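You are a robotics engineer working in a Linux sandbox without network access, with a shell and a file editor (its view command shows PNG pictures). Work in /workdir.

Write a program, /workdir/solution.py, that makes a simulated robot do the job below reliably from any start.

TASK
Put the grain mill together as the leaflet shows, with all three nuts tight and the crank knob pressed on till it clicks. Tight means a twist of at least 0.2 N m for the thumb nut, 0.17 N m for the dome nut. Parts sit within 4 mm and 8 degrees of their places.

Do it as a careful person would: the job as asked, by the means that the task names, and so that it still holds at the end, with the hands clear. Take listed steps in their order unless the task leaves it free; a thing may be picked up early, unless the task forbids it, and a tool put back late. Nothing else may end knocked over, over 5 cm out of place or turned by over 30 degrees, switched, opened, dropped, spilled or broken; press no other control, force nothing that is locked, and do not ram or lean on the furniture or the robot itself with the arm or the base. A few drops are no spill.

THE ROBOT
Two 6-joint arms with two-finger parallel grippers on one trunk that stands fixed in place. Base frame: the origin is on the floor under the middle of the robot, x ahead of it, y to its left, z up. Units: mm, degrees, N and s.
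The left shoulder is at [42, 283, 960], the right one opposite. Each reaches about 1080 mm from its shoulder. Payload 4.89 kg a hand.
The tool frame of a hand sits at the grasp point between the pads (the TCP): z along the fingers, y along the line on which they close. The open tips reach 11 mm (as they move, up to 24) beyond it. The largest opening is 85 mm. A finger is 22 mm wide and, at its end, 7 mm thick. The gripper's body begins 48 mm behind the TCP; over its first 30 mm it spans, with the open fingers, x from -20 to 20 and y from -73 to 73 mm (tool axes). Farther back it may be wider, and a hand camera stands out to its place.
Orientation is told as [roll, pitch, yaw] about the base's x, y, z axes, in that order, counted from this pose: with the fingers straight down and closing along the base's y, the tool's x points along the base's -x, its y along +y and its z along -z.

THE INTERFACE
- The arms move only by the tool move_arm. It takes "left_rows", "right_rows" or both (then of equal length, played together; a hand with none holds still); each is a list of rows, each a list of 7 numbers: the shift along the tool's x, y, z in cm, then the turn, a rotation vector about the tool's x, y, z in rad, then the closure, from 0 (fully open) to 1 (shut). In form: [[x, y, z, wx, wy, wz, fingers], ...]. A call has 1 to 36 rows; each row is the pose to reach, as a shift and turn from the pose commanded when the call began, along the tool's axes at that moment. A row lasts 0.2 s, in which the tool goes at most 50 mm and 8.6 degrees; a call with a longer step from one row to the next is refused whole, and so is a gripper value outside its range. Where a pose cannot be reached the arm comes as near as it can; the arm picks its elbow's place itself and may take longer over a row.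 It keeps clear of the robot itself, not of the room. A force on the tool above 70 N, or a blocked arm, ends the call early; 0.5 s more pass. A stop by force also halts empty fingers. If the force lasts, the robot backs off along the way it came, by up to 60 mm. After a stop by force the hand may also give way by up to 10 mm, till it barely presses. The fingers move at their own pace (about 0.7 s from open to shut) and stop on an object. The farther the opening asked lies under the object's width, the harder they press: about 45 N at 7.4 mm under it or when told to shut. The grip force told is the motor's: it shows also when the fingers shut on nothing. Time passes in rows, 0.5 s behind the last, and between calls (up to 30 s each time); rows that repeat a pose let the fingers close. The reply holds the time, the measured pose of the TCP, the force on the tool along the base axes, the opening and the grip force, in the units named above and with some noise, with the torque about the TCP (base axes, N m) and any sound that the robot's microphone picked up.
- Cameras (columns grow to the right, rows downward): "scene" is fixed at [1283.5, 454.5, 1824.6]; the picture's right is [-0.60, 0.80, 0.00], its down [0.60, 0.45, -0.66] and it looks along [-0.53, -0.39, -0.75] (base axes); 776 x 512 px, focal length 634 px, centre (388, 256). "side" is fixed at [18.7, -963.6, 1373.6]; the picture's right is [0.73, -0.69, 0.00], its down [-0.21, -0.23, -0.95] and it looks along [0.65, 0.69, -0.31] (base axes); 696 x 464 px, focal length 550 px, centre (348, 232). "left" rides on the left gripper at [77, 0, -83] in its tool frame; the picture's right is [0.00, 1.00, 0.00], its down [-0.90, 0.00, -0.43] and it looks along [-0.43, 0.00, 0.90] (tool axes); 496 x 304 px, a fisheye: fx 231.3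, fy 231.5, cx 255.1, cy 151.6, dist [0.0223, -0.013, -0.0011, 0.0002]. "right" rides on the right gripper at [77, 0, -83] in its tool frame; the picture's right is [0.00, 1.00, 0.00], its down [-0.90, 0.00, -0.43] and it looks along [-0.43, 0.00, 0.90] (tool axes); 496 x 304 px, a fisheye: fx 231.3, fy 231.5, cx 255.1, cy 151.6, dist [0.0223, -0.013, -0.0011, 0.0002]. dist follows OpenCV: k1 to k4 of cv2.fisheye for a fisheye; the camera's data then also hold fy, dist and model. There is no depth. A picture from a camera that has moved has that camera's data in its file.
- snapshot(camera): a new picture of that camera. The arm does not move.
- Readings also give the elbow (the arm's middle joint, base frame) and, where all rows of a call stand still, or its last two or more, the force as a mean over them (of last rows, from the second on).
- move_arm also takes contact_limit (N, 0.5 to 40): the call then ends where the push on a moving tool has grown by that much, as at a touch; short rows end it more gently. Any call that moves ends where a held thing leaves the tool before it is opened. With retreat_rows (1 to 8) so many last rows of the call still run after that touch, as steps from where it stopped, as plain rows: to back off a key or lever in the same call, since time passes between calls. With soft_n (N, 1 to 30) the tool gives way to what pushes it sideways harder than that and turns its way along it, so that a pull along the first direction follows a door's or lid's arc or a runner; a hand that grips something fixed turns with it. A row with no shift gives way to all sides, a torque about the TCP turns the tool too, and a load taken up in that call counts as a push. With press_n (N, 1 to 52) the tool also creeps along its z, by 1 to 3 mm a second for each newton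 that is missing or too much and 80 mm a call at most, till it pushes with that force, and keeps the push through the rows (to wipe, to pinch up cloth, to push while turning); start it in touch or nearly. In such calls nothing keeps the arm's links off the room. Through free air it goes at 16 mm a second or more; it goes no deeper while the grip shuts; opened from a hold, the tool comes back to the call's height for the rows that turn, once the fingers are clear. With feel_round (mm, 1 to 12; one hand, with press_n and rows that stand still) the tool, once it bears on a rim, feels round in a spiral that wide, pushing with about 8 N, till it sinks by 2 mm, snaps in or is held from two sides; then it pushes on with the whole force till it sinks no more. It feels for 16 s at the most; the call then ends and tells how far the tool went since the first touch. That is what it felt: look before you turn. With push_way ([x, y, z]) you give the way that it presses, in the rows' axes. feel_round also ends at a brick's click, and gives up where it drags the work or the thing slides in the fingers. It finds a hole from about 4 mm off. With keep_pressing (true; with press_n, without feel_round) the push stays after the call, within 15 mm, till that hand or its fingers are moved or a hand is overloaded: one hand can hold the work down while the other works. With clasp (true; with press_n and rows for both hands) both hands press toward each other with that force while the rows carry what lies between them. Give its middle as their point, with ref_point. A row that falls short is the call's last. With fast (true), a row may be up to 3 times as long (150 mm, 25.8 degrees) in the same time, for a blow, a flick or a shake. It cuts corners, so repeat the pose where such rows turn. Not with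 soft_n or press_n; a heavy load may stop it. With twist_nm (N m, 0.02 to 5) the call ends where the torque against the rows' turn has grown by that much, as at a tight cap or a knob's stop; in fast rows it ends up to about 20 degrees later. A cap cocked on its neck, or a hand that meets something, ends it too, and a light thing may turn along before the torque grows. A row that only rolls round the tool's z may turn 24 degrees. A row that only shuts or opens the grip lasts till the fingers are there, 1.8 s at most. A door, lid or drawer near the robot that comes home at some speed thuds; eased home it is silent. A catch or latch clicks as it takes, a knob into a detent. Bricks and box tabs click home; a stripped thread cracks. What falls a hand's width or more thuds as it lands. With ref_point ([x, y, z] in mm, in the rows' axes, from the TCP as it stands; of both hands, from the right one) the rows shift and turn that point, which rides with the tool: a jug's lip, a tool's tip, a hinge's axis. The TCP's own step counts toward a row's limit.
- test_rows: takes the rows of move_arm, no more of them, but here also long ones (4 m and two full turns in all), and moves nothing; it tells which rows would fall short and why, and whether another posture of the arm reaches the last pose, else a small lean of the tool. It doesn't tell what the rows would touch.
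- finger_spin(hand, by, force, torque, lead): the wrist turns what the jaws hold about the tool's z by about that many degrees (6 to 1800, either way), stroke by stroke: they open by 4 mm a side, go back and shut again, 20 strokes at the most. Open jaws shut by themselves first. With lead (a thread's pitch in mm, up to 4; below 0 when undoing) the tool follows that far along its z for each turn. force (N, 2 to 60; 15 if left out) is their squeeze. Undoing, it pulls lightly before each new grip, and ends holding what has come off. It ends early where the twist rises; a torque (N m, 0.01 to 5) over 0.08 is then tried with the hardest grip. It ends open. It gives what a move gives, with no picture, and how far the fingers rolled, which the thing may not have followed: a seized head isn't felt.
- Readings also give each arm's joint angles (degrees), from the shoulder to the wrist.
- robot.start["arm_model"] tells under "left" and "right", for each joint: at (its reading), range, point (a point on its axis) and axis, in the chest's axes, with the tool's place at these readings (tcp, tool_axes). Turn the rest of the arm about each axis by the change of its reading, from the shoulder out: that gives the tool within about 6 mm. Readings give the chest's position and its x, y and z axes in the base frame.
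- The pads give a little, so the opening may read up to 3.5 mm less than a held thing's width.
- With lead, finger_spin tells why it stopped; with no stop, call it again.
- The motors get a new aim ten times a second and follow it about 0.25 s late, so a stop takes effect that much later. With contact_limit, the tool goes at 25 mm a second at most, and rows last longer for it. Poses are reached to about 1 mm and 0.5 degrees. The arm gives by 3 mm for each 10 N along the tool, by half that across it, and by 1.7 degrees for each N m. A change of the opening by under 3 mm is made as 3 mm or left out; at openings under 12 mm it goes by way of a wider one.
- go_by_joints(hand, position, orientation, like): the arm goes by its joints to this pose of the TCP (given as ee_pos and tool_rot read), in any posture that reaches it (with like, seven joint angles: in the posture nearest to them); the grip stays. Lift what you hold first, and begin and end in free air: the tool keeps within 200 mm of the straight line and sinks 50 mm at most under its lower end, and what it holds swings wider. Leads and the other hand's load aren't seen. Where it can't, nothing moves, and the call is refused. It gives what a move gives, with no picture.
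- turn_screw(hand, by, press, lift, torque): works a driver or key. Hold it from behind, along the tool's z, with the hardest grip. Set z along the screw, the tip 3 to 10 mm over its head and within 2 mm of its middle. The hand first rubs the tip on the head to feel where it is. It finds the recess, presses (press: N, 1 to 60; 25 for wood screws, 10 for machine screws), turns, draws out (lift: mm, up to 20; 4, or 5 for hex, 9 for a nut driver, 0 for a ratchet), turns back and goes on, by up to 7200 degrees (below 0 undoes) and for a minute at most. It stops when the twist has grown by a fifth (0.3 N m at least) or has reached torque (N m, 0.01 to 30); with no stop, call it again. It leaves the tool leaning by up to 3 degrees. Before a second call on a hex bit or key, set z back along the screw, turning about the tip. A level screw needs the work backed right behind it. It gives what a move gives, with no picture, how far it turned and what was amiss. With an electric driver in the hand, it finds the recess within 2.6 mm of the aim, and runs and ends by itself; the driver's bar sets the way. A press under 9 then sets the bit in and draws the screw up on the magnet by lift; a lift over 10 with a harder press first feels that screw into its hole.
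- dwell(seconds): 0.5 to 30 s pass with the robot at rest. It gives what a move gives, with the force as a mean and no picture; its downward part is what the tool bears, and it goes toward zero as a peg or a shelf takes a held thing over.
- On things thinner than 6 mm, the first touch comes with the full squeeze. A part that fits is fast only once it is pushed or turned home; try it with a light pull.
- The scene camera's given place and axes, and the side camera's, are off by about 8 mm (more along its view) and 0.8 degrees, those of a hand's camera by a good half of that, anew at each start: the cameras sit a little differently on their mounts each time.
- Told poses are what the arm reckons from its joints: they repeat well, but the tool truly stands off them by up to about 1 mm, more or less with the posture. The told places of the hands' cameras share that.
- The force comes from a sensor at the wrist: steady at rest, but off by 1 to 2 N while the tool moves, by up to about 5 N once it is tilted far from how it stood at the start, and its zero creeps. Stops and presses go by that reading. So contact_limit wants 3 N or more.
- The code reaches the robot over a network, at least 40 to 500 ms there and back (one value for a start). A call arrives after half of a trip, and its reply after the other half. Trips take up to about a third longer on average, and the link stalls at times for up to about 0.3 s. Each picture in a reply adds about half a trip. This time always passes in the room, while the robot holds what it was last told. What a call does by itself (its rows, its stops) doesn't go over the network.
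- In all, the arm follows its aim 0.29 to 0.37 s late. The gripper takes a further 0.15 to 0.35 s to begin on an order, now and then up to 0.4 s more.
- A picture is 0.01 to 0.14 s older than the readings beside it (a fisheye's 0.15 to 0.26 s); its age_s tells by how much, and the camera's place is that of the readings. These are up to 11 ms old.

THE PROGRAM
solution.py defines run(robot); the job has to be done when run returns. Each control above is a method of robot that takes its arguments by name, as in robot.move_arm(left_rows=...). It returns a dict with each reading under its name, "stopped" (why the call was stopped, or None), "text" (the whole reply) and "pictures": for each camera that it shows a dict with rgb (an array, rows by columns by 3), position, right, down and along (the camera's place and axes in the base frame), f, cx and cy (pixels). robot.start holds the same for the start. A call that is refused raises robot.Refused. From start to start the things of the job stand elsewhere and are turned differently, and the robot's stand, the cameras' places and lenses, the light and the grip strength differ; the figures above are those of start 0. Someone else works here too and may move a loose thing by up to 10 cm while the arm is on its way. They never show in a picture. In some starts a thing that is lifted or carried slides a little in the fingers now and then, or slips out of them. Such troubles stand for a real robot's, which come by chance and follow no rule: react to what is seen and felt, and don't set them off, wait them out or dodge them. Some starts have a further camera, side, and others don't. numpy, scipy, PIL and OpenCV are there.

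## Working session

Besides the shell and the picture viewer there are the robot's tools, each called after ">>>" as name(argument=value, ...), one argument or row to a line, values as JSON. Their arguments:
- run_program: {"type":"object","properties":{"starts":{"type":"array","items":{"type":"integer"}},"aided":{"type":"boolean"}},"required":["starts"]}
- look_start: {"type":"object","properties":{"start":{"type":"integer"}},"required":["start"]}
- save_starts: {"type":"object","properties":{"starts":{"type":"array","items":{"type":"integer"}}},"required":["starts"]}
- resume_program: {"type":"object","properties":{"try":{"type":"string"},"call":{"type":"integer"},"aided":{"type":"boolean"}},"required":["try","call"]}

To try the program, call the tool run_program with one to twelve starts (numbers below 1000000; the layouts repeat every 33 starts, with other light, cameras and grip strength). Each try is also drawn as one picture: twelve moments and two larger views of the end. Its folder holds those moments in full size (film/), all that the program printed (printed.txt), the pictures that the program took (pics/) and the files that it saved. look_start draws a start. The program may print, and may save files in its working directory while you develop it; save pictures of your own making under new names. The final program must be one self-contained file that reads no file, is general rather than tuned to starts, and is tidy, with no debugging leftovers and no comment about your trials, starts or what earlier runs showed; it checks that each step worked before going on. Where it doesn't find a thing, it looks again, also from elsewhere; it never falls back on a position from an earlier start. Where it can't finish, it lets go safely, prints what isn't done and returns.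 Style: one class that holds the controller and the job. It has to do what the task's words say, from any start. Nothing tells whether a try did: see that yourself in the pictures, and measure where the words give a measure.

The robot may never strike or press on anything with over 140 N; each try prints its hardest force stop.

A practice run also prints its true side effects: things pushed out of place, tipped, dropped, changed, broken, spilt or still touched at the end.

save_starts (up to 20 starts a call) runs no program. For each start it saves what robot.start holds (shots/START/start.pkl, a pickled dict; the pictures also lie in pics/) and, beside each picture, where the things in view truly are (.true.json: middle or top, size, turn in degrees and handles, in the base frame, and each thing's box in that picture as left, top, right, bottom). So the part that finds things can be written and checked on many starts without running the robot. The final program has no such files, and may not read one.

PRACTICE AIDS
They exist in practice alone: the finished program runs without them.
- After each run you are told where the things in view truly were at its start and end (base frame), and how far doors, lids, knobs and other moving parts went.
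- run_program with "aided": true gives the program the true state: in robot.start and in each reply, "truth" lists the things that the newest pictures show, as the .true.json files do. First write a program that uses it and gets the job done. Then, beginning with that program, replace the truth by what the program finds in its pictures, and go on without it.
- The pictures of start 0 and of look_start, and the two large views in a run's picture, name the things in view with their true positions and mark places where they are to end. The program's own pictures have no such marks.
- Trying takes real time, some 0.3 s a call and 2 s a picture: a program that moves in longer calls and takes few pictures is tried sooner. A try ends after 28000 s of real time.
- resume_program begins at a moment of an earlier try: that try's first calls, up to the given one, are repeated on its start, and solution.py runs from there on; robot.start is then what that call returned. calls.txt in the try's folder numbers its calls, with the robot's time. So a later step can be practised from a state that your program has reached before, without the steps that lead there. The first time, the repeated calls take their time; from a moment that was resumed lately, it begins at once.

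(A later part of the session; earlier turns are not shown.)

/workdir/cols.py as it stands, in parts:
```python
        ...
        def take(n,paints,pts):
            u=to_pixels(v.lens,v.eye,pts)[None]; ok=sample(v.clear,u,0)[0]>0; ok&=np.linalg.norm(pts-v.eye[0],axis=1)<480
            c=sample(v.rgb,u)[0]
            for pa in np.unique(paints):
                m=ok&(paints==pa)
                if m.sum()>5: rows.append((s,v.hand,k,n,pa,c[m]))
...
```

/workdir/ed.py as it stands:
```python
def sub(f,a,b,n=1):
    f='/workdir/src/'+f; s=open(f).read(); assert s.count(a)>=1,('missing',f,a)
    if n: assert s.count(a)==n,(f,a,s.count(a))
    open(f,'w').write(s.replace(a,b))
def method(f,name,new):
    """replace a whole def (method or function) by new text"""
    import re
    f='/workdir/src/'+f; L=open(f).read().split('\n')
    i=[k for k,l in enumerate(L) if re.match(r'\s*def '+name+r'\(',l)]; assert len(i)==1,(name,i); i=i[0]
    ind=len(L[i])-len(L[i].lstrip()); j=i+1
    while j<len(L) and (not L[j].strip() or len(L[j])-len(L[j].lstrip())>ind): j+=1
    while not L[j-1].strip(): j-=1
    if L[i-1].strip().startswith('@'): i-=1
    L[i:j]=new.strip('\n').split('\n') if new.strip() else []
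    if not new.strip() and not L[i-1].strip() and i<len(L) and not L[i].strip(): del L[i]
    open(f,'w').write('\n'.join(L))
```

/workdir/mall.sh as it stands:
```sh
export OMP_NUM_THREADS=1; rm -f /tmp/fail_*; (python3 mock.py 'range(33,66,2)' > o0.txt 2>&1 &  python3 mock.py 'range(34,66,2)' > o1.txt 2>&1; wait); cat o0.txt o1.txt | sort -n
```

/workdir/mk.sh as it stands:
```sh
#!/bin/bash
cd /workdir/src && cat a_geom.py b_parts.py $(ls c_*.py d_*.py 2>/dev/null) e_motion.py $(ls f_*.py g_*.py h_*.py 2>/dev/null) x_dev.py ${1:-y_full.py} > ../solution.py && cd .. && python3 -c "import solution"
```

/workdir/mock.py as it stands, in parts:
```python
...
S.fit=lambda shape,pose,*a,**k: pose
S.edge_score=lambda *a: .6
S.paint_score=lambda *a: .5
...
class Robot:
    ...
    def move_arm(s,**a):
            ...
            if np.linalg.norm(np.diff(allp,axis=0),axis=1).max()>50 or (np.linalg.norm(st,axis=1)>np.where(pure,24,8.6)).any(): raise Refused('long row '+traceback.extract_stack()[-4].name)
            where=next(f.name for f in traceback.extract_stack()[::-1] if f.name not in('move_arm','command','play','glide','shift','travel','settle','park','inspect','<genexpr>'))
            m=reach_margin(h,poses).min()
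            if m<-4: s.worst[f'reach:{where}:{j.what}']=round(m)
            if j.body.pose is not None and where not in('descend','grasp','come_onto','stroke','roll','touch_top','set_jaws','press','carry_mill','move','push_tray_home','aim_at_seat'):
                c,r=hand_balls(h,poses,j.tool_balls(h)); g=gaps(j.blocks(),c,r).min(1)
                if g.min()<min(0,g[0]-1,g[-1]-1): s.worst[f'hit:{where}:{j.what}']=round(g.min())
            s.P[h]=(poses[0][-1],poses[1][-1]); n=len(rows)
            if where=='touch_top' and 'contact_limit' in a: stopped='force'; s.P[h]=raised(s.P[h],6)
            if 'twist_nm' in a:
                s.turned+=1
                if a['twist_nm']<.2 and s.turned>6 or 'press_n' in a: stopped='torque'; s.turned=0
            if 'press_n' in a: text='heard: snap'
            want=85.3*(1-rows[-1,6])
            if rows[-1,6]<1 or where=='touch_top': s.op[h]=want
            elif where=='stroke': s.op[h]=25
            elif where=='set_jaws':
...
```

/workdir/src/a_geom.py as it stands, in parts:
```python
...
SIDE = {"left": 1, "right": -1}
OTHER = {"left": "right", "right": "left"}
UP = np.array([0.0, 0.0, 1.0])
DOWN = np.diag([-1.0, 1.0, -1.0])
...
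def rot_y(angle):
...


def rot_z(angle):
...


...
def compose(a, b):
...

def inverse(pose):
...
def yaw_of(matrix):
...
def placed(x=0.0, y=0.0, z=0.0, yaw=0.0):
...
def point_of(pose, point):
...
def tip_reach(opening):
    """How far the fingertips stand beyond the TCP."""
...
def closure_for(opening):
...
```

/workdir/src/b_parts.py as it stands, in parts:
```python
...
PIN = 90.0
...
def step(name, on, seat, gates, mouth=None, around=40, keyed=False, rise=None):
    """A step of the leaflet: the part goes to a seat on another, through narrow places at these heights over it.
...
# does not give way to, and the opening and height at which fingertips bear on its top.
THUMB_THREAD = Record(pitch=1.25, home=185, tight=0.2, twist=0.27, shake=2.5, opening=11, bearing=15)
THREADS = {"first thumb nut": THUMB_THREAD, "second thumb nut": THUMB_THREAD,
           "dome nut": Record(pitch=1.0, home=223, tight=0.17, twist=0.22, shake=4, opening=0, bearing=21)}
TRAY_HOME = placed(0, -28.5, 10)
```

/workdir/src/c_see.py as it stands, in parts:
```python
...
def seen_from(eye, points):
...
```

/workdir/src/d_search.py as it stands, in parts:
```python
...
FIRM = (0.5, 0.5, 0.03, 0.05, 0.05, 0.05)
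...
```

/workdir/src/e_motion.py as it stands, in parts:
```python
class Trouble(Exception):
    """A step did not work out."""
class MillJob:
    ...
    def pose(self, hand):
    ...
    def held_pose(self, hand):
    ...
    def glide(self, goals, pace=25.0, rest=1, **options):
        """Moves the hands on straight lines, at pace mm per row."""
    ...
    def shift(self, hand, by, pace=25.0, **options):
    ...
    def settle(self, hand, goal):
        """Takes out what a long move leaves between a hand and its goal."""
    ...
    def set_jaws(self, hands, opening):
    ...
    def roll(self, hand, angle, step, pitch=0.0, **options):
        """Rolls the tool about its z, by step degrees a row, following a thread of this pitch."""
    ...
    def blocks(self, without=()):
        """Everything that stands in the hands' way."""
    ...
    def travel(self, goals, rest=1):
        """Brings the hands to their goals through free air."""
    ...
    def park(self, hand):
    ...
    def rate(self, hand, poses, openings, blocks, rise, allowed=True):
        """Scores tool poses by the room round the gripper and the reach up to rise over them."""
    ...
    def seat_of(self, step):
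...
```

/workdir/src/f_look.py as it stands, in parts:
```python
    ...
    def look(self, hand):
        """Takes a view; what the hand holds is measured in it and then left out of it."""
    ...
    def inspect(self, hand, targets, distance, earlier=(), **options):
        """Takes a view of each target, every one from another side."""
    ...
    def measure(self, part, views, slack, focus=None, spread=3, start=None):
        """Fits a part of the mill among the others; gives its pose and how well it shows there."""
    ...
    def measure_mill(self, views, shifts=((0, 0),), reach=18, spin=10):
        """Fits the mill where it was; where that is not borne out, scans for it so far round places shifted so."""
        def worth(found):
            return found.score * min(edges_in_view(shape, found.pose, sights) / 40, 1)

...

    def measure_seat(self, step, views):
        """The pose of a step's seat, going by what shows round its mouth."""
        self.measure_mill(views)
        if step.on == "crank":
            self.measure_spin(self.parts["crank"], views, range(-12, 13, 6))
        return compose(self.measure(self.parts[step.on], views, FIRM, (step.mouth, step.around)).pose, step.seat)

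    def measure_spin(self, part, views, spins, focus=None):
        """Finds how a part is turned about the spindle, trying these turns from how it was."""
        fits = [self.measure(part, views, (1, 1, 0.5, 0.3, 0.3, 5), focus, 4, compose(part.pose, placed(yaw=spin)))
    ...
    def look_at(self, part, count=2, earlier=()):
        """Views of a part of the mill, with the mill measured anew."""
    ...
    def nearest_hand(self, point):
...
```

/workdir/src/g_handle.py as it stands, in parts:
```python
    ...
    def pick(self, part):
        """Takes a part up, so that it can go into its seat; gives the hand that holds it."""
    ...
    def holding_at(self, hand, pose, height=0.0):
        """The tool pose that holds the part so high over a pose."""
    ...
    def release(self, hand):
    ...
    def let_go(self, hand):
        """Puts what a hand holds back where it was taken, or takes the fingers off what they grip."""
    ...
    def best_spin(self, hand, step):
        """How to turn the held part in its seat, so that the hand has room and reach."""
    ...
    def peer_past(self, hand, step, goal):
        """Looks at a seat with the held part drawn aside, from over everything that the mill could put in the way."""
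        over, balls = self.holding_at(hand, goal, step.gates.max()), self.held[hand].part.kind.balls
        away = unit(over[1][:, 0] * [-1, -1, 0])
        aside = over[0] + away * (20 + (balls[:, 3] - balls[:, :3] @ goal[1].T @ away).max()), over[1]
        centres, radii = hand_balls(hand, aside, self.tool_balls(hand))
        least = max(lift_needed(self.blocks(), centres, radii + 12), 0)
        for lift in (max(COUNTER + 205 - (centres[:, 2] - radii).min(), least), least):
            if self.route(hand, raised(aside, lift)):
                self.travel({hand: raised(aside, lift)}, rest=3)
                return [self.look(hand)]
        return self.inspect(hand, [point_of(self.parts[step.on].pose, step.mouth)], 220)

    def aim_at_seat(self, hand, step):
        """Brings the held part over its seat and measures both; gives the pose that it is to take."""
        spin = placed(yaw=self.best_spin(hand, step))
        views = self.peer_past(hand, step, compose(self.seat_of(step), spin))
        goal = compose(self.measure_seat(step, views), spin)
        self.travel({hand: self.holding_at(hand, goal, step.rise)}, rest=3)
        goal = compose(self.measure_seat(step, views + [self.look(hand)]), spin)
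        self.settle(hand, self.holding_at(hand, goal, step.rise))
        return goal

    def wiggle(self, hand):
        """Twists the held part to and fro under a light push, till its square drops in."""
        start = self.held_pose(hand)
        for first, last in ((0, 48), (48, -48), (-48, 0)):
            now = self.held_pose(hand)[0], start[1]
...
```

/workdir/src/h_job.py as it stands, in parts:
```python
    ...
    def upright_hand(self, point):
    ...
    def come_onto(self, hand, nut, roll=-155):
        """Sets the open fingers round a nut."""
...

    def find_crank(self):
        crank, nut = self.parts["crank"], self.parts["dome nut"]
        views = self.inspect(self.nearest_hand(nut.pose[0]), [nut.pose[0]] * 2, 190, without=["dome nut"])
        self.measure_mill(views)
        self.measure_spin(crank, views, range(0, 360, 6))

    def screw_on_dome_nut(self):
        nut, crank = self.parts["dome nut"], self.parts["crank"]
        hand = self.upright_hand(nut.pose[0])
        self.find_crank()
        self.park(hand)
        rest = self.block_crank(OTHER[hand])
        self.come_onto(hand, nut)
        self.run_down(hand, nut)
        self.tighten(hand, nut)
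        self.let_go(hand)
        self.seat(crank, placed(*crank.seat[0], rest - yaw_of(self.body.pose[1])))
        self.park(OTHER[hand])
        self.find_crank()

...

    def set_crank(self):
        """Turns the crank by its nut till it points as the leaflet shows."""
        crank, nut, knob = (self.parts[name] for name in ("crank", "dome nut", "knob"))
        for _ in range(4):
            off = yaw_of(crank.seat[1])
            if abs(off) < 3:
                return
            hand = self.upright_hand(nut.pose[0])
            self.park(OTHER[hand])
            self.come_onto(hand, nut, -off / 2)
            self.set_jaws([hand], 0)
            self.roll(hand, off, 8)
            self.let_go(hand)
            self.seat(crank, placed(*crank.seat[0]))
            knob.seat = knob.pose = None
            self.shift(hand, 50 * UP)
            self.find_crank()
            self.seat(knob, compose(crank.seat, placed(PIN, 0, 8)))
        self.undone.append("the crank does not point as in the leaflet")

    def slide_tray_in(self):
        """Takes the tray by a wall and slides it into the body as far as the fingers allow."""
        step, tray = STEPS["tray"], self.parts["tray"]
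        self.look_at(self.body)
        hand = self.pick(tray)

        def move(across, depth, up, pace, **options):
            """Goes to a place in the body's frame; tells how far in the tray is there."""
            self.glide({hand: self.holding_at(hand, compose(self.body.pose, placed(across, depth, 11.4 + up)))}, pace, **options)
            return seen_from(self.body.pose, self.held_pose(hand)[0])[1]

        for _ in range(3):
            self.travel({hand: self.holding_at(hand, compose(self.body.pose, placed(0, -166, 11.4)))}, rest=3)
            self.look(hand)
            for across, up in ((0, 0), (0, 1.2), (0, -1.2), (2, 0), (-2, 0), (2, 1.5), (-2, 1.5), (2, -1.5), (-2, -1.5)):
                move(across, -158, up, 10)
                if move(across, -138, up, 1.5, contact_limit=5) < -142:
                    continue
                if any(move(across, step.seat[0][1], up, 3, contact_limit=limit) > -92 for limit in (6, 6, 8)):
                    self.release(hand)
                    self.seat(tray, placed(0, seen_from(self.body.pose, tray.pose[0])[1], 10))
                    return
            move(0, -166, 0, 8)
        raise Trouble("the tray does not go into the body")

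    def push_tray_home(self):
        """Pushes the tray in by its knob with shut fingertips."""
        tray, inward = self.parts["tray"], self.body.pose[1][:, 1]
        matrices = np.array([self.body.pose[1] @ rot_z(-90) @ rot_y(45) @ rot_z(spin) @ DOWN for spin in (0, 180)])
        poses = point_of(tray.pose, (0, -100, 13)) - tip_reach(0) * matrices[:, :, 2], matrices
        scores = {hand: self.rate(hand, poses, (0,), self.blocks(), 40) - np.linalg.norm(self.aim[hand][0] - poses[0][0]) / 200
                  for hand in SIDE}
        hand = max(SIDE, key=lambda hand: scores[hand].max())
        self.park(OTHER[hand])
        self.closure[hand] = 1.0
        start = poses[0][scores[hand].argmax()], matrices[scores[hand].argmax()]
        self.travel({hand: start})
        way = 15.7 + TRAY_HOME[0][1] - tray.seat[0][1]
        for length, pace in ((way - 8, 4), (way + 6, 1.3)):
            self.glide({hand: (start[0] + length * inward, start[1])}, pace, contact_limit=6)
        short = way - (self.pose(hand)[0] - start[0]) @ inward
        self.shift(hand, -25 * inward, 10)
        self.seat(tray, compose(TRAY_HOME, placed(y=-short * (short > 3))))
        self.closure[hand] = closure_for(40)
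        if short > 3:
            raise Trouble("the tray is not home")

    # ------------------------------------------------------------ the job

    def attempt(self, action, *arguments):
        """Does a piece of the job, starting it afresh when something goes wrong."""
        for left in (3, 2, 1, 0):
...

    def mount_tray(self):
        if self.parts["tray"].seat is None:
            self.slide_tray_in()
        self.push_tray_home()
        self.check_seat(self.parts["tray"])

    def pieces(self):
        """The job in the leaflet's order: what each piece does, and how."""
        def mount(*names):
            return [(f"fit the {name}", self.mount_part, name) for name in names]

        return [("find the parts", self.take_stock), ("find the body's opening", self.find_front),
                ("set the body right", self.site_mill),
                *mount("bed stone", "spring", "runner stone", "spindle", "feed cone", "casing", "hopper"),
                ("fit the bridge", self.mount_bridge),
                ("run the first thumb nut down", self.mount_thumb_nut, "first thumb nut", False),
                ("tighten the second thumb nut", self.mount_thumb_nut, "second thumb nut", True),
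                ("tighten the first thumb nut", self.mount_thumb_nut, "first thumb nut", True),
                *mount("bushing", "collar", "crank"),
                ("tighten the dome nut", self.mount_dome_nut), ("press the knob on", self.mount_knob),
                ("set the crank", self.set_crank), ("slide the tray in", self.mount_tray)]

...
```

```bash
cd /workdir && cat > e1.py <<'EOF'
from ed import *
sub('f_look.py','sights) / 40, 1)','sights) / 80, 1)')
method('f_look.py','measure_seat','''
    def measure_seat(self, step, views):
        """The pose of a step's seat, going by what shows round its mouth, and how well that shows."""
        self.measure_mill(views)
        if step.on == "crank":
            self.measure_spin(self.parts["crank"], views, range(-12, 13, 6))
        found = self.measure(self.parts[step.on], views, FIRM, (step.mouth, step.around))
        return Record(pose=compose(found.pose, step.seat), score=found.score)
''')
sub('g_handle.py','''        return self.inspect(hand, [point_of(self.parts[step.on].pose, step.mouth)], 220)
''','''        return []
''')
method('g_handle.py','aim_at_seat','''
    def aim_at_seat(self, hand, step):
        """Brings the held part over its seat and measures both; gives the pose that it is to take."""
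        spin = placed(yaw=self.best_spin(hand, step))
        views = self.peer_past(hand, step, compose(self.seat_of(step), spin))
        seat = self.measure_seat(step, views)
        if seat.score < 0.2:
            views += self.inspect(hand, [point_of(self.parts[step.on].pose, step.mouth)], 230, views)
            seat = self.measure_seat(step, views)
        self.travel({hand: self.holding_at(hand, compose(seat.pose, spin), step.rise)}, rest=3)
        goal = compose(self.measure_seat(step, views + [self.look(hand)]).pose, spin)
        self.settle(hand, self.holding_at(hand, goal, step.rise))
        return goal
''')
method('h_job.py','slide_tray_in','''
    def slide_tray_in(self):
        """Takes the tray by a wall and slides it into the body, that wall's corner first, as far as the fingers allow."""
        tray = self.parts["tray"]
        self.look_at(self.body)
        hand = self.pick(tray)
        side = np.sign(inverse(self.held[hand].pose)[0][0])
        corner = side * 48, 76.8, 0

        def holding(across, depth, up, yaw):
            """The tool pose with that corner so far outward and inward from its place at the body's face."""
            place = compose(self.body.pose, placed(side * (48 + across), depth - 75, 12 + up, side * yaw))
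            return self.holding_at(hand, compose(place, inverse(placed(*corner))))

        def move(across, depth, up, yaw, pace, **options):
            """Goes there; tells how deep in the corner is then."""
            self.glide({hand: holding(across, depth, up, yaw)}, pace, **options)
            return seen_from(self.body.pose, point_of(self.held_pose(hand), corner))[1] + 75

        for _ in range(3):
            self.travel({hand: holding(-6, -16, 0, 9)}, rest=3)
            self.look(hand)
            for up in (0, 2.5, -2.5, 5, -5, 7.5):
                move(-6, -7, up, 9, 8)
                if move(-6, 10, up, 9, 1.5, contact_limit=5) < 6:
                    continue
                move(2, 10, up, 9, 3, contact_limit=6)
                move(2, 22, up, 4, 1.5, contact_limit=6)
                if any(move(0, 66, up / 2, 0, 2.5, contact_limit=limit) > least for limit, least in ((6, 55), (6, 45), (8, 32))):
                    self.release(hand)
                    self.seat(tray, placed(0, seen_from(self.body.pose, tray.pose[0])[1], 10))
                    return
                move(0, 8, up, 7, 4)
            move(-6, -16, 0, 9, 8)
        raise Trouble("the tray does not go into the body")

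    def measure_tray(self):
        """Tells by sight how far the tray stands out of its home."""
        tray = self.parts["tray"]
        found = self.measure(tray, self.look_at(tray), (2, 6, 2, 4, 4, 3), spread=5)
        if found.score < 0.2:
            tray.seat, tray.pose, tray.lost_at, tray.views = None, None, tray.pose[0], []
            raise Trouble("the tray is not in the body")
        self.seat(tray, placed(0, min(seen_from(self.body.pose, found.pose[0])[1], TRAY_HOME), 10))
        return TRAY_HOME - tray.seat[0][1]
''')
method('h_job.py','push_tray_home','''
    def push_tray_home(self):
        """Pushes the tray in by its knob with shut fingertips, till it stops."""
        tray, inward = self.parts["tray"], self.body.pose[1][:, 1]
        matrices = np.array([self.body.pose[1] @ rot_z(-90) @ rot_y(45) @ rot_z(spin) @ DOWN for spin in (0, 180)])
        poses = point_of(tray.pose, (0, -105, 13)) - tip_reach(0) * matrices[:, :, 2], matrices
        scores = {hand: self.rate(hand, poses, (0,), self.blocks(), 40) - np.linalg.norm(self.aim[hand][0] - poses[0][0]) / 200
                  for hand in SIDE}
        hand = max(SIDE, key=lambda hand: scores[hand].max())
        self.park(OTHER[hand])
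        self.closure[hand] = 1.0
        start = poses[0][scores[hand].argmax()], matrices[scores[hand].argmax()]
        self.travel({hand: start})
        home = start[0] + (19.7 + TRAY_HOME - tray.seat[0][1]) * inward
        self.glide({hand: (home - 9 * inward, start[1])}, 4, contact_limit=6)
        for limit in (6, 8, 8):
            stopped = self.glide({hand: (home + 7 * inward, start[1])}, 1.3, contact_limit=limit)
            short = (home - self.pose(hand)[0]) @ inward
            if short < 2.5:
                break
        self.shift(hand, -25 * inward, 10)
        self.seat(tray, placed(0, TRAY_HOME - max(short, 0), 10))
        self.closure[hand] = closure_for(40)
        if short > 2.5 or not stopped:
            raise Trouble("the tray did not come home")
''')
method('h_job.py','mount_tray','''
    def mount_tray(self):
        if self.parts["tray"].seat is None:
            self.slide_tray_in()
        self.measure_tray()
        self.push_tray_home()
        if self.measure_tray() > 3.5:
            raise Trouble("the tray is not home")
''')
sub('b_parts.py','TRAY_HOME = placed(0, -28.5, 10)','TRAY_HOME = -27.0')
sub('b_parts.py','twist=0.27','twist=0.25')
method('h_job.py','set_crank','''
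    def set_crank(self):
        """Turns the crank by its nut till it points as the leaflet shows."""
        nut = self.parts["dome nut"]
        for left in (4, 3, 2, 1, 0):
            self.find_crank()
            off = yaw_of(self.parts["crank"].seat[1])
            if abs(off) < (3.5 if left else 7):
                return
            if left:
                hand = self.upright_hand(nut.pose[0])
                self.park(OTHER[hand])
                self.come_onto(hand, nut, -off / 2)
                self.set_jaws([hand], 0)
                self.roll(hand, off, 8)
                self.let_go(hand)
                self.turn_crank_to(0)
                self.shift(hand, 50 * UP)
        self.undone.append("the crank does not point as in the leaflet")
''')
method('h_job.py','find_crank','''
    def turn_crank_to(self, yaw):
        """Counts the crank, and the knob if it is on, as pointing so in the mill's frame."""
        crank, knob = self.parts["crank"], self.parts["knob"]
        self.seat(crank, placed(*crank.seat[0], yaw))
        if knob.seat is not None:
            self.seat(knob, compose(crank.seat, placed(PIN, 0, 8)))

    def find_crank(self):
        crank, nut = self.parts["crank"], self.parts["dome nut"]
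        views = self.inspect(self.nearest_hand(nut.pose[0]), [nut.pose[0]] * 2, 190, without=["dome nut"])
        self.measure_mill(views)
        self.measure_spin(crank, views, range(0, 360, 6))
        self.turn_crank_to(yaw_of(crank.seat[1]))
''')
sub('h_job.py','''self.seat(crank, placed(*crank.seat[0], rest - yaw_of(self.body.pose[1])))''','''self.turn_crank_to(rest - yaw_of(self.body.pose[1]))''')
sub('h_job.py','''        nut, crank = self.parts["dome nut"], self.parts["crank"]
        hand = self.upright_hand(nut.pose[0])
        self.find_crank()''','''        nut = self.parts["dome nut"]
        hand = self.upright_hand(nut.pose[0])
        self.find_crank()''')
sub('h_job.py','''("set the crank", self.set_crank), ("slide the tray in", self.mount_tray)]''','''("set the crank", self.set_crank), ("slide the tray in", self.mount_tray),
                ("check the crank", self.set_crank)]''')
EOF
python3 e1.py && ./mk.sh && grep -n "knob" src/h_job.py src/f_look.py; grep -n "def point_of" -A3 src/a_geom.py; grep -n "def placed" -A3 src/a_geom.py; grep -E "spin crank" runs/033_start*/log.txt | cut -c1-120 | tail -40
```

```text
src/h_job.py:122:        """Counts the crank, and the knob if it is on, as pointing so in the mill's frame."""
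src/h_job.py:123:        crank, knob = self.parts["crank"], self.parts["knob"]
src/h_job.py:125:        if knob.seat is not None:
src/h_job.py:126:            self.seat(knob, compose(crank.seat, placed(PIN, 0, 8)))
src/h_job.py:149:    # ------------------------------------------------------------ crank, knob and tray
src/h_job.py:151:    def press_knob(self):
src/h_job.py:152:        """Presses the knob onto its pin till it clicks."""
src/h_job.py:153:        knob = self.parts["knob"]
src/h_job.py:154:        hand = self.upright_hand(knob.pose[0])
src/h_job.py:156:        top = self.hover_over(hand, knob, 40, 0) + knob.kind.height * UP
src/h_job.py:166:            raise Trouble("the knob did not click")
src/h_job.py:167:        self.seat(knob, compose(self.parts["crank"].seat, placed(PIN, 0, 8)))
src/h_job.py:235:        """Pushes the tray in by its knob with shut fingertips, till it stops."""
src/h_job.py:310:    def mount_knob(self):
src/h_job.py:311:        self.mount_part("knob")
src/h_job.py:312:        self.press_knob()
src/h_job.py:335:                ("tighten the dome nut", self.mount_dome_nut), ("press the knob on", self.mount_knob),
112:def point_of(pose, point):
113-    return pose[0] + pose[1] @ np.asarray(point, float)
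114-
115-
108:def placed(x=0.0, y=0.0, z=0.0, yaw=0.0):
109-    return vec(x, y, z), rot_z(yaw)
110-
111-
runs/033_start66/log.txt:#545 t1435  spin crank -29.1 err [0.6, 3.8, 5.0] tilt 0/8 yaw -118/-117
runs/033_start66/log.txt:#584 t1558  spin crank -146.4 err [0.6, 1.3, -0.0] tilt 0/0 yaw 125/125
runs/033_start66/log.txt:#615 t1640  spin crank -145.9 err [-1.3, 1.6, -0.0] tilt 0/0 yaw 125/125
runs/033_start66/log.txt:#617 t1644  spin crank -145.9 err [-0.6, 1.4, -0.0] tilt 0/0 yaw 125/125
runs/033_start66/log.txt:#644 t1710  spin crank -0.8 err [0.1, 1.9, 0.0] tilt 0/0 yaw -89/-89
runs/033_start68/log.txt:#525 t1281  spin crank 81.0 err [-2.6, 0.6, 5.0] tilt 0/7 yaw -9/-10
runs/033_start68/log.txt:#562 t1394  spin crank -7.5 err [-1.6, 1.0, 0.0] tilt 0/1 yaw -98/-97
runs/033_start68/log.txt:#582 t1441  spin crank -6.5 err [-3.0, 0.9, 0.0] tilt 0/1 yaw -97/-97
runs/033_start68/log.txt:#584 t1444  spin crank -6.7 err [-3.0, 0.9, 0.0] tilt 0/1 yaw -97/-97
runs/033_start68/log.txt:#610 t1496  spin crank -0.8 err [-1.4, 1.6, 0.0] tilt 0/1 yaw -91/-90
runs/033_start69/log.txt:#464 t1175  spin crank 141.4 err [0.3, -1.9, 5.0] tilt 0/7 yaw 51/51
runs/033_start69/log.txt:#500 t1287  spin crank -6.5 err [-2.4, 1.7, 0.0] tilt 0/1 yaw -97/-96
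runs/033_start69/log.txt:#516 t1326  spin crank -5.7 err [-0.9, 1.2, 0.0] tilt 0/1 yaw -96/-96
runs/033_start69/log.txt:#518 t1329  spin crank -5.8 err [-1.0, 1.3, 0.0] tilt 0/1 yaw -96/-96
runs/033_start69/log.txt:#544 t1380  spin crank -0.6 err [-1.9, 1.3, 0.0] tilt 0/1 yaw -91/-90
runs/033_start76/log.txt:#431 t1162  spin crank -127.5 err [1.4, -1.9, 5.0] tilt 0/8 yaw 142/142
runs/033_start76/log.txt:#470 t1291  spin crank -144.8 err [0.9, -1.3, 0.0] tilt 0/1 yaw 125/125
runs/033_start76/log.txt:#485 t1329  spin crank -144.3 err [-0.5, -1.8, -0.0] tilt 0/1 yaw 125/125
runs/033_start76/log.txt:#487 t1332  spin crank -144.9 err [0.0, -1.7, -0.0] tilt 0/1 yaw 124/125
runs/033_start76/log.txt:#515 t1404  spin crank -0.6 err [0.4, -0.0, 0.0] tilt 0/0 yaw -91/-90
```

```bash
cd /workdir && python3 - <<'EOF'
s=open('mock.py').read()
s=s.replace("S.edge_score=lambda *a: .6","S.edge_score=lambda *a: .7\nS.edges_in_view=lambda *a: 100\nS.sights_of=lambda v: v")
s=s.replace("if where=='touch_top' and","if where=='push_tray_home' and 'contact_limit' in a and s.pushed: stopped='force'\n            s.pushed=where=='push_tray_home' and 'contact_limit' in a\n            if where=='touch_top' and")
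s=s.replace("    width=0\n","    width=0; pushed=False\n")
open('mock.py','w').write(s)
EOF
export OMP_NUM_THREADS=1; time bash mall.sh
```

```text
0 cpu18 t1420 n394 p147 MOVE[-52.0, 8.0]-91 SHIFT[-60.0, -167.0, 15.0]w30t90 knob:r-8/t8 {}
1 cpu14 t1374 n385 p142 MOVE[-2.0, 4.0]-93 collar:r-21/t14 knob:r-18/t22 {}
2 cpu20 t1445 n399 p148 missing spring MOVE[-13.0, 19.0]-90 MOVE[0.0, 0.0]-86 SHIFT[-20.0, 580.0, 8.0]w5t0 tray:l-0/t0 {}
3 cpu17 t1366 n376 p144 SHIFT[-10.0, 510.0, 9.0]w30t0 feed co:r-8/t10 spring:r-20/t15 feed co:l-15/t30 {}
4 cpu14 t1371 n382 p142 MOVE[2.0, 4.0]-12 collar:r-16/t15 {}
5 cpu14 t1398 n386 p142 MOVE[1.0, 3.0]-91 {}
6 cpu14 t1324 n366 p138 spring:r-16/t28 feed co:r-16/t45 {}
7 cpu14 t1366 n384 p144 MOVE[-0.0, 12.0]2 {}
8 cpu19 t1393 n387 p146 MOVE[-30.0, 13.0]-5 SHIFT[-20.0, 580.0, 10.0]w5t0 tray:l-0/t1 {}
9 cpu14 t1372 n383 p142 MOVE[2.0, 12.0]3 {}
10 cpu15 t1378 n384 p142 MOVE[-42.0, 19.0]0 crank:r-28/t30 {}
11 cpu42 t1425 n393 p146 MOVE[11.0, 5.0]5 SHIFT[-18.0, 531.0, 9.0]w8t0 crank:l-0/t0 knob:r-21/t18 {}
12 cpu14 t1376 n385 p143 MOVE[1.0, 10.0]80 {}
13 cpu14 t1346 n375 p140 MOVE[-28.0, 8.0]-13 knob:r-21/t25 {}
14 cpu42 t1396 n387 p147 SHIFT[79.0, 688.0, 8.0]w8t0 crank:l-1/t0 {}
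15 cpu14 t1344 n381 p142 missing spring MOVE[1.0, 15.0]-12 {}
16 cpu19 t1385 n384 p144 SHIFT[-70.0, -204.0, 15.0]w47t90 knob:r-12/t9 {}
17 cpu15 t1420 n397 p146 MOVE[-3.0, 16.0]-90 MOVE[0.0, 0.0]-85 {}
18 cpu14 t1375 n373 p142 collar:r-41/t36 knob:r-20/t16 {}
19 cpu15 t1407 n394 p144 MOVE[-1.0, 23.0]-90 MOVE[0.0, 0.0]-90 {}
20 cpu15 t1327 n371 p140 {}
21 cpu20 t1411 n396 p147 MOVE[32.0, 11.0]-1 SHIFT[-60.0, -100.0, 18.0]w20t90 collar:r-15/t15 collar:r-19/t30 {}
22 cpu23 t1409 n389 p146 MOVE[1.0, 25.0]2 SHIFT[-70.0, -180.0, 0.0]w23.5t0 dome nu:r-8/t15 !!feed cone: there is no room to grip the feed cone @put_in>pick SHIFT[-70.0, -204.0, 15.0]w47t90 knob:r-12/t11 {}
24 cpu15 t1383 n384 p142 MOVE[-0.0, 9.0]-10 collar:r-15/t15 {}
25 cpu14 t1355 n375 p140 {}
27 cpu14 t1384 n387 p141 MOVE[-2.0, 17.0]7 {}
28 cpu14 t1378 n376 p141 MOVE[-91.0, 38.0]100 knob:l-21/t25 {}
29 cpu14 t1360 n382 p142 MOVE[1.0, 13.0]-9 {}
real	4m18.910s
user	7m25.967s
sys	0m45.929s
```

>>> run_program(
  starts=[107,110,113,115,117,120,121,122],
  aided=true,
)

```text
start 107: the program ran to its end; ended at 2460 s after 930 calls; force stops 0; side effects: none; picture: runs/034_start107/film.png
truly, at the start (base frame, mm): mill body middle [725.0, 23.0, 1013.0], turned -85.0 degrees; bed stone middle [723.0, 489.0, 933.0], turned -90.0 degrees; mill spring middle [837.0, -193.0, 933.0], turned -29.0 degrees; runner stone middle [687.0, 347.0, 934.0], turned 150.0 degrees; mill spindle middle [842.0, 325.0, 1011.0], turned -90.0 degrees; feed cone middle [847.0, -295.0, 934.0], turned 170.0 degrees; stone casing middle [823.0, 425.0, 948.0], turned -90.0 degrees; grain hopper middle [755.0, 593.0, 951.0], turned 93.0 degrees; mill bridge middle [750.0, -113.0, 938.0], turned 0.0 degrees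; bronze bushing middle [725.0, -240.0, 932.0], turned -90.0 degrees; nylon collar middle [639.0, -110.0, 928.0], turned -124.0 degrees; mill crank middle [740.0, -170.0, 948.0], turned 0.0 degrees; flour tray middle [797.0, 202.0, 946.0], turned 104.0 degrees; thumb nut middle [653.0, -157.0, 930.0], turned 27.0 degrees; thumb nut middle [675.0, -292.0, 930.0], turned -90.0 degrees; dome nut middle [775.0, -290.0, 933.0], turned -90.0 degrees
truly, at the end (base frame, mm): mill body middle [692.0, 34.0, 1013.0], turned 90.0 degrees; bed stone middle [693.0, 35.0, 1000.0], turned -134.0 degrees; mill spring middle [693.0, 33.0, 1000.0], turned -29.0 degrees; runner stone middle [692.0, 34.0, 1021.0], turned -7.0 degrees; mill spindle middle [692.0, 34.0, 1062.0], turned 87.0 degrees; feed cone middle [692.0, 34.0, 1043.0], turned 66.0 degrees; stone casing middle [692.0, 34.0, 1015.0], turned -119.0 degrees; grain hopper middle [692.0, 33.0, 1061.0], turned 51.0 degrees; mill bridge middle [692.0, 34.0, 1095.0], turned 90.0 degrees; bronze bushing middle [692.0, 33.0, 1100.0], turned -75.0 degrees; nylon collar middle [692.0, 33.0, 1120.0], turned -118.0 degrees; mill crank middle [693.0, -13.0, 1145.0], turned -89.0 degrees; flour tray middle [732.0, 365.0, 946.0], turned 119.0 degrees; thumb nut middle [692.0, -28.0, 1107.0], turned 5.0 degrees; thumb nut middle [692.0, 96.0, 1107.0], turned -80.0 degrees; dome nut middle [693.0, 32.0, 1149.0], turned 94.0 degrees
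the bridge is not in its seat
the bridge is not in its seat
the bridge is not in its seat
the tray does not go into the body
the tray does not go into the body
the tray does not go into the body
the tray does not go into the body
Not done: slide the tray in; check the crank

start 110: the program ran to its end; ended at 938 s after 321 calls; force stops 0; side effects: none; picture: runs/034_start110/film.png
truly, at the start (base frame, mm): mill body middle [709.0, -85.0, 1013.0], turned -95.0 degrees; bed stone middle [606.0, 420.0, 933.0], turned 93.0 degrees; mill spring middle [775.0, -390.0, 933.0], turned -90.0 degrees; runner stone middle [628.0, 263.0, 934.0], turned 53.0 degrees; mill spindle middle [767.0, 205.0, 1011.0], turned -89.0 degrees; feed cone middle [810.0, -218.0, 931.0], turned 163.0 degrees; stone casing middle [767.0, 324.0, 948.0], turned 120.0 degrees; grain hopper middle [751.0, 481.0, 951.0], turned -97.0 degrees; mill bridge middle [700.0, -213.0, 938.0], turned 0.0 degrees; bronze bushing middle [675.0, -340.0, 932.0], turned -90.0 degrees; nylon collar middle [675.0, -390.0, 933.0], turned -90.0 degrees; mill crank middle [585.0, -205.0, 933.0], turned 89.0 degrees; flour tray middle [699.0, 97.0, 946.0], turned 110.0 degrees; thumb nut middle [590.0, -359.0, 926.0], turned -60.0 degrees; thumb nut middle [606.0, -409.0, 930.0], turned 88.0 degrees; dome nut middle [775.0, -286.0, 933.0], turned 154.0 degrees
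truly, at the end (base frame, mm): mill body middle [720.0, -80.0, 1013.0], turned -90.0 degrees; bed stone middle [720.0, -80.0, 1000.0], turned 35.0 degrees; mill spring middle [720.0, -81.0, 1000.0], turned 3.0 degrees; runner stone middle [721.0, -78.0, 1021.0], turned 25.0 degrees; mill spindle middle [722.0, -76.0, 1061.0], turned -155.0 degrees; feed cone middle [721.0, -77.0, 1043.0], turned -170.0 degrees; stone casing middle [720.0, -81.0, 1015.0], turned 87.0 degrees; grain hopper middle [841.0, -33.0, 968.0], turned 99.0 degrees; mill bridge middle [700.0, -213.0, 938.0], turned 0.0 degrees; bronze bushing middle [675.0, -340.0, 932.0], turned -90.0 degrees; nylon collar middle [675.0, -390.0, 933.0], turned -90.0 degrees; mill crank middle [585.0, -205.0, 933.0], turned 89.0 degrees; flour tray middle [699.0, 97.0, 946.0], turned 110.0 degrees; thumb nut middle [590.0, -359.0, 926.0], turned -60.0 degrees; thumb nut middle [606.0, -409.0, 930.0], turned 88.0 degrees; dome nut middle [775.0, -286.0, 933.0], turned 154.0 degrees
the hopper slipped out of the fingers
the hopper was not found
the hopper was not found
the hopper was not found
Not done: fit the hopper; fit the bridge; run the first thumb nut down; tighten the second thumb nut; tighten the first thumb nut; fit the bushing; fit the collar; fit the crank; tighten the dome nut; press the knob on; set the crank; slide the tray in; check the crank

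start 113: the program ran to its end; ended at 2144 s after 887 calls; force stops 0; side effects: none; picture: runs/034_start113/film.png
truly, at the start (base frame, mm): mill body middle [671.0, 31.0, 1013.0], turned -87.0 degrees; bed stone middle [592.0, 470.0, 933.0], turned -90.0 degrees; mill spring middle [703.0, -292.0, 933.0], turned -22.0 degrees; runner stone middle [579.0, 384.0, 934.0], turned -5.0 degrees; mill spindle middle [710.0, 305.0, 1011.0], turned -90.0 degrees; feed cone middle [725.0, -240.0, 934.0], turned -90.0 degrees; stone casing middle [735.0, 415.0, 948.0], turned 90.0 degrees; grain hopper middle [645.0, 575.0, 951.0], turned 176.0 degrees; mill bridge middle [650.0, -113.0, 938.0], turned 0.0 degrees; bronze bushing middle [625.0, -240.0, 932.0], turned -90.0 degrees; nylon collar middle [625.0, -290.0, 933.0], turned -90.0 degrees; mill crank middle [536.0, -185.0, 933.0], turned 90.0 degrees; flour tray middle [607.0, 250.0, 946.0], turned 176.0 degrees; thumb nut middle [757.0, -97.0, 926.0], turned 24.0 degrees; thumb nut middle [759.0, -283.0, 924.0], turned -11.0 degrees; dome nut middle [744.0, -183.0, 933.0], turned 40.0 degrees
truly, at the end (base frame, mm): mill body middle [665.0, 42.0, 1013.0], turned 90.0 degrees; bed stone middle [665.0, 43.0, 1000.0], turned -131.0 degrees; mill spring middle [665.0, 43.0, 1000.0], turned -42.0 degrees; runner stone middle [665.0, 42.0, 1021.0], turned 83.0 degrees; mill spindle middle [665.0, 41.0, 1062.0], turned -4.0 degrees; feed cone middle [664.0, 42.0, 1043.0], turned 164.0 degrees; stone casing middle [665.0, 41.0, 1015.0], turned 51.0 degrees; grain hopper middle [665.0, 40.0, 1061.0], turned 118.0 degrees; mill bridge middle [665.0, 42.0, 1095.0], turned 89.0 degrees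; bronze bushing middle [664.0, 41.0, 1100.0], turned -46.0 degrees; nylon collar middle [664.0, 41.0, 1120.0], turned -48.0 degrees; mill crank middle [664.0, -5.0, 1145.0], turned -90.0 degrees; flour tray middle [597.0, 252.0, 946.0], turned 174.0 degrees; thumb nut middle [664.0, -20.0, 1107.0], turned -4.0 degrees; thumb nut middle [665.0, 104.0, 1107.0], turned -27.0 degrees; dome nut middle [664.0, 40.0, 1149.0], turned 123.0 degrees
the bridge is not in its seat
the tray does not go into the body
the tray does not go into the body
the tray does not go into the body
the tray does not go into the body
Not done: slide the tray in; check the crank

start 115: the program ran to its end; ended at 1698 s after 576 calls; force stops 0; side effects: none; picture: runs/034_start115/film.png
truly, at the start (base frame, mm): mill body middle [705.0, -26.0, 1013.0], turned -96.0 degrees; bed stone middle [613.0, 314.0, 932.0], turned -148.0 degrees; mill spring middle [724.0, -278.0, 933.0], turned 85.0 degrees; runner stone middle [647.0, 528.0, 934.0], turned 84.0 degrees; mill spindle middle [779.0, 260.0, 1011.0], turned -88.0 degrees; feed cone middle [808.0, -228.0, 931.0], turned -117.0 degrees; stone casing middle [750.0, 380.0, 948.0], turned 91.0 degrees; grain hopper middle [802.0, 552.0, 948.0], turned 95.0 degrees; mill bridge middle [700.0, -163.0, 938.0], turned 0.0 degrees; bronze bushing middle [675.0, -290.0, 932.0], turned -90.0 degrees; nylon collar middle [774.0, -283.0, 933.0], turned -75.0 degrees; mill crank middle [690.0, -220.0, 948.0], turned 0.0 degrees; flour tray middle [723.0, 153.0, 946.0], turned -88.0 degrees; thumb nut middle [591.0, -243.0, 924.0], turned -165.0 degrees; thumb nut middle [625.0, -342.0, 930.0], turned -90.0 degrees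; dome nut middle [615.0, -295.0, 933.0], turned 50.0 degrees
truly, at the end (base frame, mm): mill body middle [705.0, -24.0, 1013.0], turned -97.0 degrees; bed stone middle [704.0, -24.0, 1000.0], turned 159.0 degrees; mill spring middle [704.0, -24.0, 1000.0], turned 85.0 degrees; runner stone middle [705.0, -24.0, 1021.0], turned -105.0 degrees; mill spindle middle [705.0, -25.0, 1062.0], turned 78.0 degrees; feed cone middle [705.0, -24.0, 1043.0], turned 101.0 degrees; stone casing middle [704.0, -24.0, 1015.0], turned 63.0 degrees; grain hopper middle [704.0, -24.0, 1061.0], turned 58.0 degrees; mill bridge middle [705.0, -25.0, 1095.0], turned 83.0 degrees; bronze bushing middle [704.0, -25.0, 1100.0], turned -81.0 degrees; nylon collar middle [704.0, -25.0, 1120.0], turned -51.0 degrees; mill crank middle [697.0, -71.0, 1145.0], turned -98.0 degrees; flour tray middle [679.0, -22.0, 948.0], turned -97.0 degrees; thumb nut middle [698.0, -86.0, 1107.0], turned 131.0 degrees; thumb nut middle [712.0, 37.0, 1107.0], turned -62.0 degrees; dome nut middle [704.0, -26.0, 1149.0], turned -131.0 degrees
The mill is put together.

start 117: the program ran to its end; ended at 1720 s after 636 calls; force stops 0; side effects: none; picture: runs/034_start117/film.png
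truly, at the start (base frame, mm): mill body middle [664.0, -24.0, 1013.0], turned -95.0 degrees; bed stone middle [573.0, 489.0, 933.0], turned 91.0 degrees; mill spring middle [675.0, -344.0, 933.0], turned 153.0 degrees; runner stone middle [561.0, 361.0, 934.0], turned 30.0 degrees; mill spindle middle [710.0, 252.0, 1011.0], turned -91.0 degrees; feed cone middle [743.0, -253.0, 934.0], turned 131.0 degrees; stone casing middle [693.0, 353.0, 948.0], turned -91.0 degrees; grain hopper middle [694.0, 483.0, 951.0], turned -91.0 degrees; mill bridge middle [650.0, -163.0, 938.0], turned 0.0 degrees; bronze bushing middle [604.0, -323.0, 932.0], turned 154.0 degrees; nylon collar middle [773.0, -318.0, 925.0], turned -87.0 degrees; mill crank middle [640.0, -220.0, 948.0], turned 0.0 degrees; flour tray middle [650.0, 148.0, 946.0], turned -91.0 degrees; thumb nut middle [542.0, -253.0, 926.0], turned -44.0 degrees; thumb nut middle [544.0, -368.0, 926.0], turned 131.0 degrees; dome nut middle [538.0, -179.0, 929.0], turned -125.0 degrees
truly, at the end (base frame, mm): mill body middle [664.0, -23.0, 1013.0], turned -96.0 degrees; bed stone middle [664.0, -24.0, 1000.0], turned 39.0 degrees; mill spring middle [663.0, -24.0, 1000.0], turned 127.0 degrees; runner stone middle [664.0, -24.0, 1021.0], turned -13.0 degrees; mill spindle middle [664.0, -24.0, 1062.0], turned -100.0 degrees; feed cone middle [664.0, -24.0, 1043.0], turned 159.0 degrees; stone casing middle [664.0, -24.0, 1015.0], turned -130.0 degrees; grain hopper middle [663.0, -25.0, 1061.0], turned -136.0 degrees; mill bridge middle [664.0, -24.0, 1095.0], turned 84.0 degrees; bronze bushing middle [663.0, -25.0, 1100.0], turned -170.0 degrees; nylon collar middle [663.0, -25.0, 1120.0], turned 80.0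 degrees; mill crank middle [658.0, -70.0, 1145.0], turned -96.0 degrees; flour tray middle [637.0, -21.0, 948.0], turned -96.0 degrees; thumb nut middle [658.0, -85.0, 1107.0], turned -171.0 degrees; thumb nut middle [670.0, 38.0, 1107.0], turned -133.0 degrees; dome nut middle [663.0, -25.0, 1149.0], turned 180.0 degrees
The mill is put together.

start 120: the program ran to its end; ended at 1434 s after 560 calls; force stops 0; side effects: none; picture: runs/034_start120/film.png
truly, at the start (base frame, mm): mill body middle [673.0, -62.0, 1013.0], turned -89.0 degrees; bed stone middle [792.0, 499.0, 931.0], turned 126.0 degrees; mill spring middle [775.0, -390.0, 933.0], turned -90.0 degrees; runner stone middle [609.0, 215.0, 934.0], turned 104.0 degrees; mill spindle middle [760.0, 205.0, 1011.0], turned -90.0 degrees; feed cone middle [808.0, -291.0, 931.0], turned 16.0 degrees; stone casing middle [778.0, 353.0, 948.0], turned -100.0 degrees; grain hopper middle [663.0, 497.0, 951.0], turned -6.0 degrees; mill bridge middle [700.0, -213.0, 938.0], turned 0.0 degrees; bronze bushing middle [675.0, -340.0, 932.0], turned -90.0 degrees; nylon collar middle [824.0, -217.0, 925.0], turned 93.0 degrees; mill crank middle [708.0, -272.0, 948.0], turned 6.0 degrees; flour tray middle [701.0, 100.0, 946.0], turned -90.0 degrees; thumb nut middle [621.0, -381.0, 930.0], turned 125.0 degrees; thumb nut middle [594.0, -183.0, 924.0], turned -176.0 degrees; dome nut middle [615.0, -275.0, 933.0], turned 72.0 degrees
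truly, at the end (base frame, mm): mill body middle [704.0, -50.0, 1013.0], turned -91.0 degrees; bed stone middle [705.0, -50.0, 1000.0], turned 42.0 degrees; mill spring middle [704.0, -50.0, 1000.0], turned -92.0 degrees; runner stone middle [704.0, -50.0, 1021.0], turned -10.0 degrees; mill spindle middle [704.0, -50.0, 1061.0], turned 175.0 degrees; feed cone middle [704.0, -50.0, 1043.0], turned -68.0 degrees; stone casing middle [705.0, -50.0, 1015.0], turned -128.0 degrees; grain hopper middle [705.0, -49.0, 1061.0], turned -50.0 degrees; mill bridge middle [704.0, -50.0, 1095.0], turned 89.0 degrees; bronze bushing middle [704.0, -50.0, 1100.0], turned -76.0 degrees; nylon collar middle [704.0, -50.0, 1120.0], turned -46.0 degrees; mill crank middle [703.0, -96.0, 1145.0], turned -91.0 degrees; flour tray middle [678.0, -51.0, 948.0], turned -91.0 degrees; thumb nut middle [704.0, -112.0, 1107.0], turned 115.0 degrees; thumb nut middle [705.0, 12.0, 1107.0], turned 140.0 degrees; dome nut middle [704.0, -51.0, 1149.0], turned -58.0 degrees
The mill is put together.

start 121: the program ran to its end; ended at 301 s after 102 calls; force stops 1, the hardest at 70 N; side effects: none; picture: runs/034_start121/film.png
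truly, at the start (base frame, mm): mill body middle [618.0, 54.0, 1013.0], turned -92.0 degrees; bed stone middle [548.0, 580.0, 932.0], turned 139.0 degrees; mill spring middle [725.0, -240.0, 933.0], turned -90.0 degrees; runner stone middle [596.0, 427.0, 934.0], turned 27.0 degrees; mill spindle middle [706.0, 343.0, 1011.0], turned -92.0 degrees; feed cone middle [759.0, -195.0, 931.0], turned 105.0 degrees; stone casing middle [729.0, 423.0, 948.0], turned -97.0 degrees; grain hopper middle [695.0, 574.0, 951.0], turned -92.0 degrees; mill bridge middle [650.0, -63.0, 938.0], turned 0.0 degrees; bronze bushing middle [540.0, -88.0, 925.0], turned 118.0 degrees; nylon collar middle [632.0, -211.0, 933.0], turned -1.0 degrees; mill crank middle [640.0, -120.0, 948.0], turned 0.0 degrees; flour tray middle [675.0, 232.0, 946.0], turned -81.0 degrees; thumb nut middle [558.0, -190.0, 930.0], turned -79.0 degrees; thumb nut middle [575.0, -242.0, 930.0], turned -90.0 degrees; dome nut middle [675.0, -240.0, 933.0], turned -90.0 degrees
truly, at the end (base frame, mm): mill body middle [623.0, -13.0, 1004.0], turned 91.0 degrees; bed stone middle [544.0, 581.0, 931.0], turned 144.0 degrees; mill spring middle [725.0, -240.0, 933.0], turned -90.0 degrees; runner stone middle [596.0, 427.0, 934.0], turned 27.0 degrees; mill spindle middle [706.0, 344.0, 1011.0], turned -92.0 degrees; feed cone middle [759.0, -195.0, 931.0], turned 105.0 degrees; stone casing middle [729.0, 423.0, 948.0], turned -97.0 degrees; grain hopper middle [695.0, 574.0, 951.0], turned -92.0 degrees; mill bridge middle [650.0, -63.0, 938.0], turned 0.0 degrees; bronze bushing middle [540.0, -88.0, 925.0], turned 118.0 degrees; nylon collar middle [632.0, -211.0, 933.0], turned -1.0 degrees; mill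 crank middle [640.0, -120.0, 948.0], turned 0.0 degrees; flour tray middle [679.0, 264.0, 946.0], turned -85.0 degrees; thumb nut middle [558.0, -190.0, 930.0], turned -79.0 degrees; thumb nut middle [575.0, -242.0, 930.0], turned -90.0 degrees; dome nut middle [675.0, -240.0, 933.0], turned -90.0 degrees
stopped on the way: stopped in row 9 (left hand): the force on the tool passed its limit at 70 N (the readings are from after the stop); the commanded pose is now the measured one
the mill is not where it was
the mill is not where it was
the mill is not where it was
Not done: fit the bed stone; fit the spring; fit the runner stone; fit the spindle; fit the feed cone; fit the casing; fit the hopper; fit the bridge; run the first thumb nut down; tighten the second thumb nut; tighten the first thumb nut; fit the bushing; fit the collar; fit the crank; tighten the dome nut; press the knob on; set the crank; slide the tray in; check the crank

start 122: the program ran to its end; ended at 1673 s after 600 calls; force stops 0; side effects: none; picture: runs/034_start122/film.png
truly, at the start (base frame, mm): mill body middle [636.0, -34.0, 1013.0], turned -88.0 degrees; bed stone middle [702.0, 501.0, 933.0], turned -178.0 degrees; mill spring middle [762.0, -237.0, 929.0], turned -134.0 degrees; runner stone middle [547.0, 260.0, 932.0], turned -163.0 degrees; mill spindle middle [716.0, 252.0, 1011.0], turned -88.0 degrees; feed cone middle [739.0, -345.0, 934.0], turned 107.0 degrees; stone casing middle [713.0, 365.0, 948.0], turned -28.0 degrees; grain hopper middle [598.0, 541.0, 951.0], turned -178.0 degrees; mill bridge middle [650.0, -163.0, 938.0], turned 0.0 degrees; bronze bushing middle [759.0, -147.0, 925.0], turned -71.0 degrees; nylon collar middle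 [625.0, -340.0, 933.0], turned -90.0 degrees; mill crank middle [640.0, -220.0, 948.0], turned 0.0 degrees; flour tray middle [649.0, 136.0, 946.0], turned 88.0 degrees; thumb nut middle [575.0, -285.0, 930.0], turned -90.0 degrees; thumb nut middle [553.0, -360.0, 930.0], turned -84.0 degrees; dome nut middle [684.0, -327.0, 933.0], turned 83.0 degrees
truly, at the end (base frame, mm): mill body middle [634.0, -20.0, 1013.0], turned -91.0 degrees; bed stone middle [635.0, -20.0, 1000.0], turned 133.0 degrees; mill spring middle [634.0, -20.0, 1000.0], turned -178.0 degrees; runner stone middle [634.0, -20.0, 1021.0], turned 81.0 degrees; mill spindle middle [634.0, -20.0, 1061.0], turned 175.0 degrees; feed cone middle [634.0, -19.0, 1043.0], turned 128.0 degrees; stone casing middle [634.0, -20.0, 1015.0], turned -67.0 degrees; grain hopper middle [634.0, -21.0, 1061.0], turned 118.0 degrees; mill bridge middle [634.0, -20.0, 1095.0], turned 89.0 degrees; bronze bushing middle [634.0, -20.0, 1100.0], turned -46.0 degrees; nylon collar middle [634.0, -20.0, 1120.0], turned -46.0 degrees; mill crank middle [633.0, -65.0, 1145.0], turned -91.0 degrees; flour tray middle [607.0, -20.0, 948.0], turned -91.0 degrees; thumb nut middle [635.0, 42.0, 1107.0], turned -85.0 degrees; thumb nut middle [633.0, -82.0, 1107.0], turned -92.0 degrees; dome nut middle [634.0, -21.0, 1149.0], turned -34.0 degrees
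The mill is put together.
```

```bash
cd /workdir; ls runs | tail -8
```

```text
034_start107
034_start110
034_start113
034_start115
034_start117
034_start120
034_start121
034_start122
```

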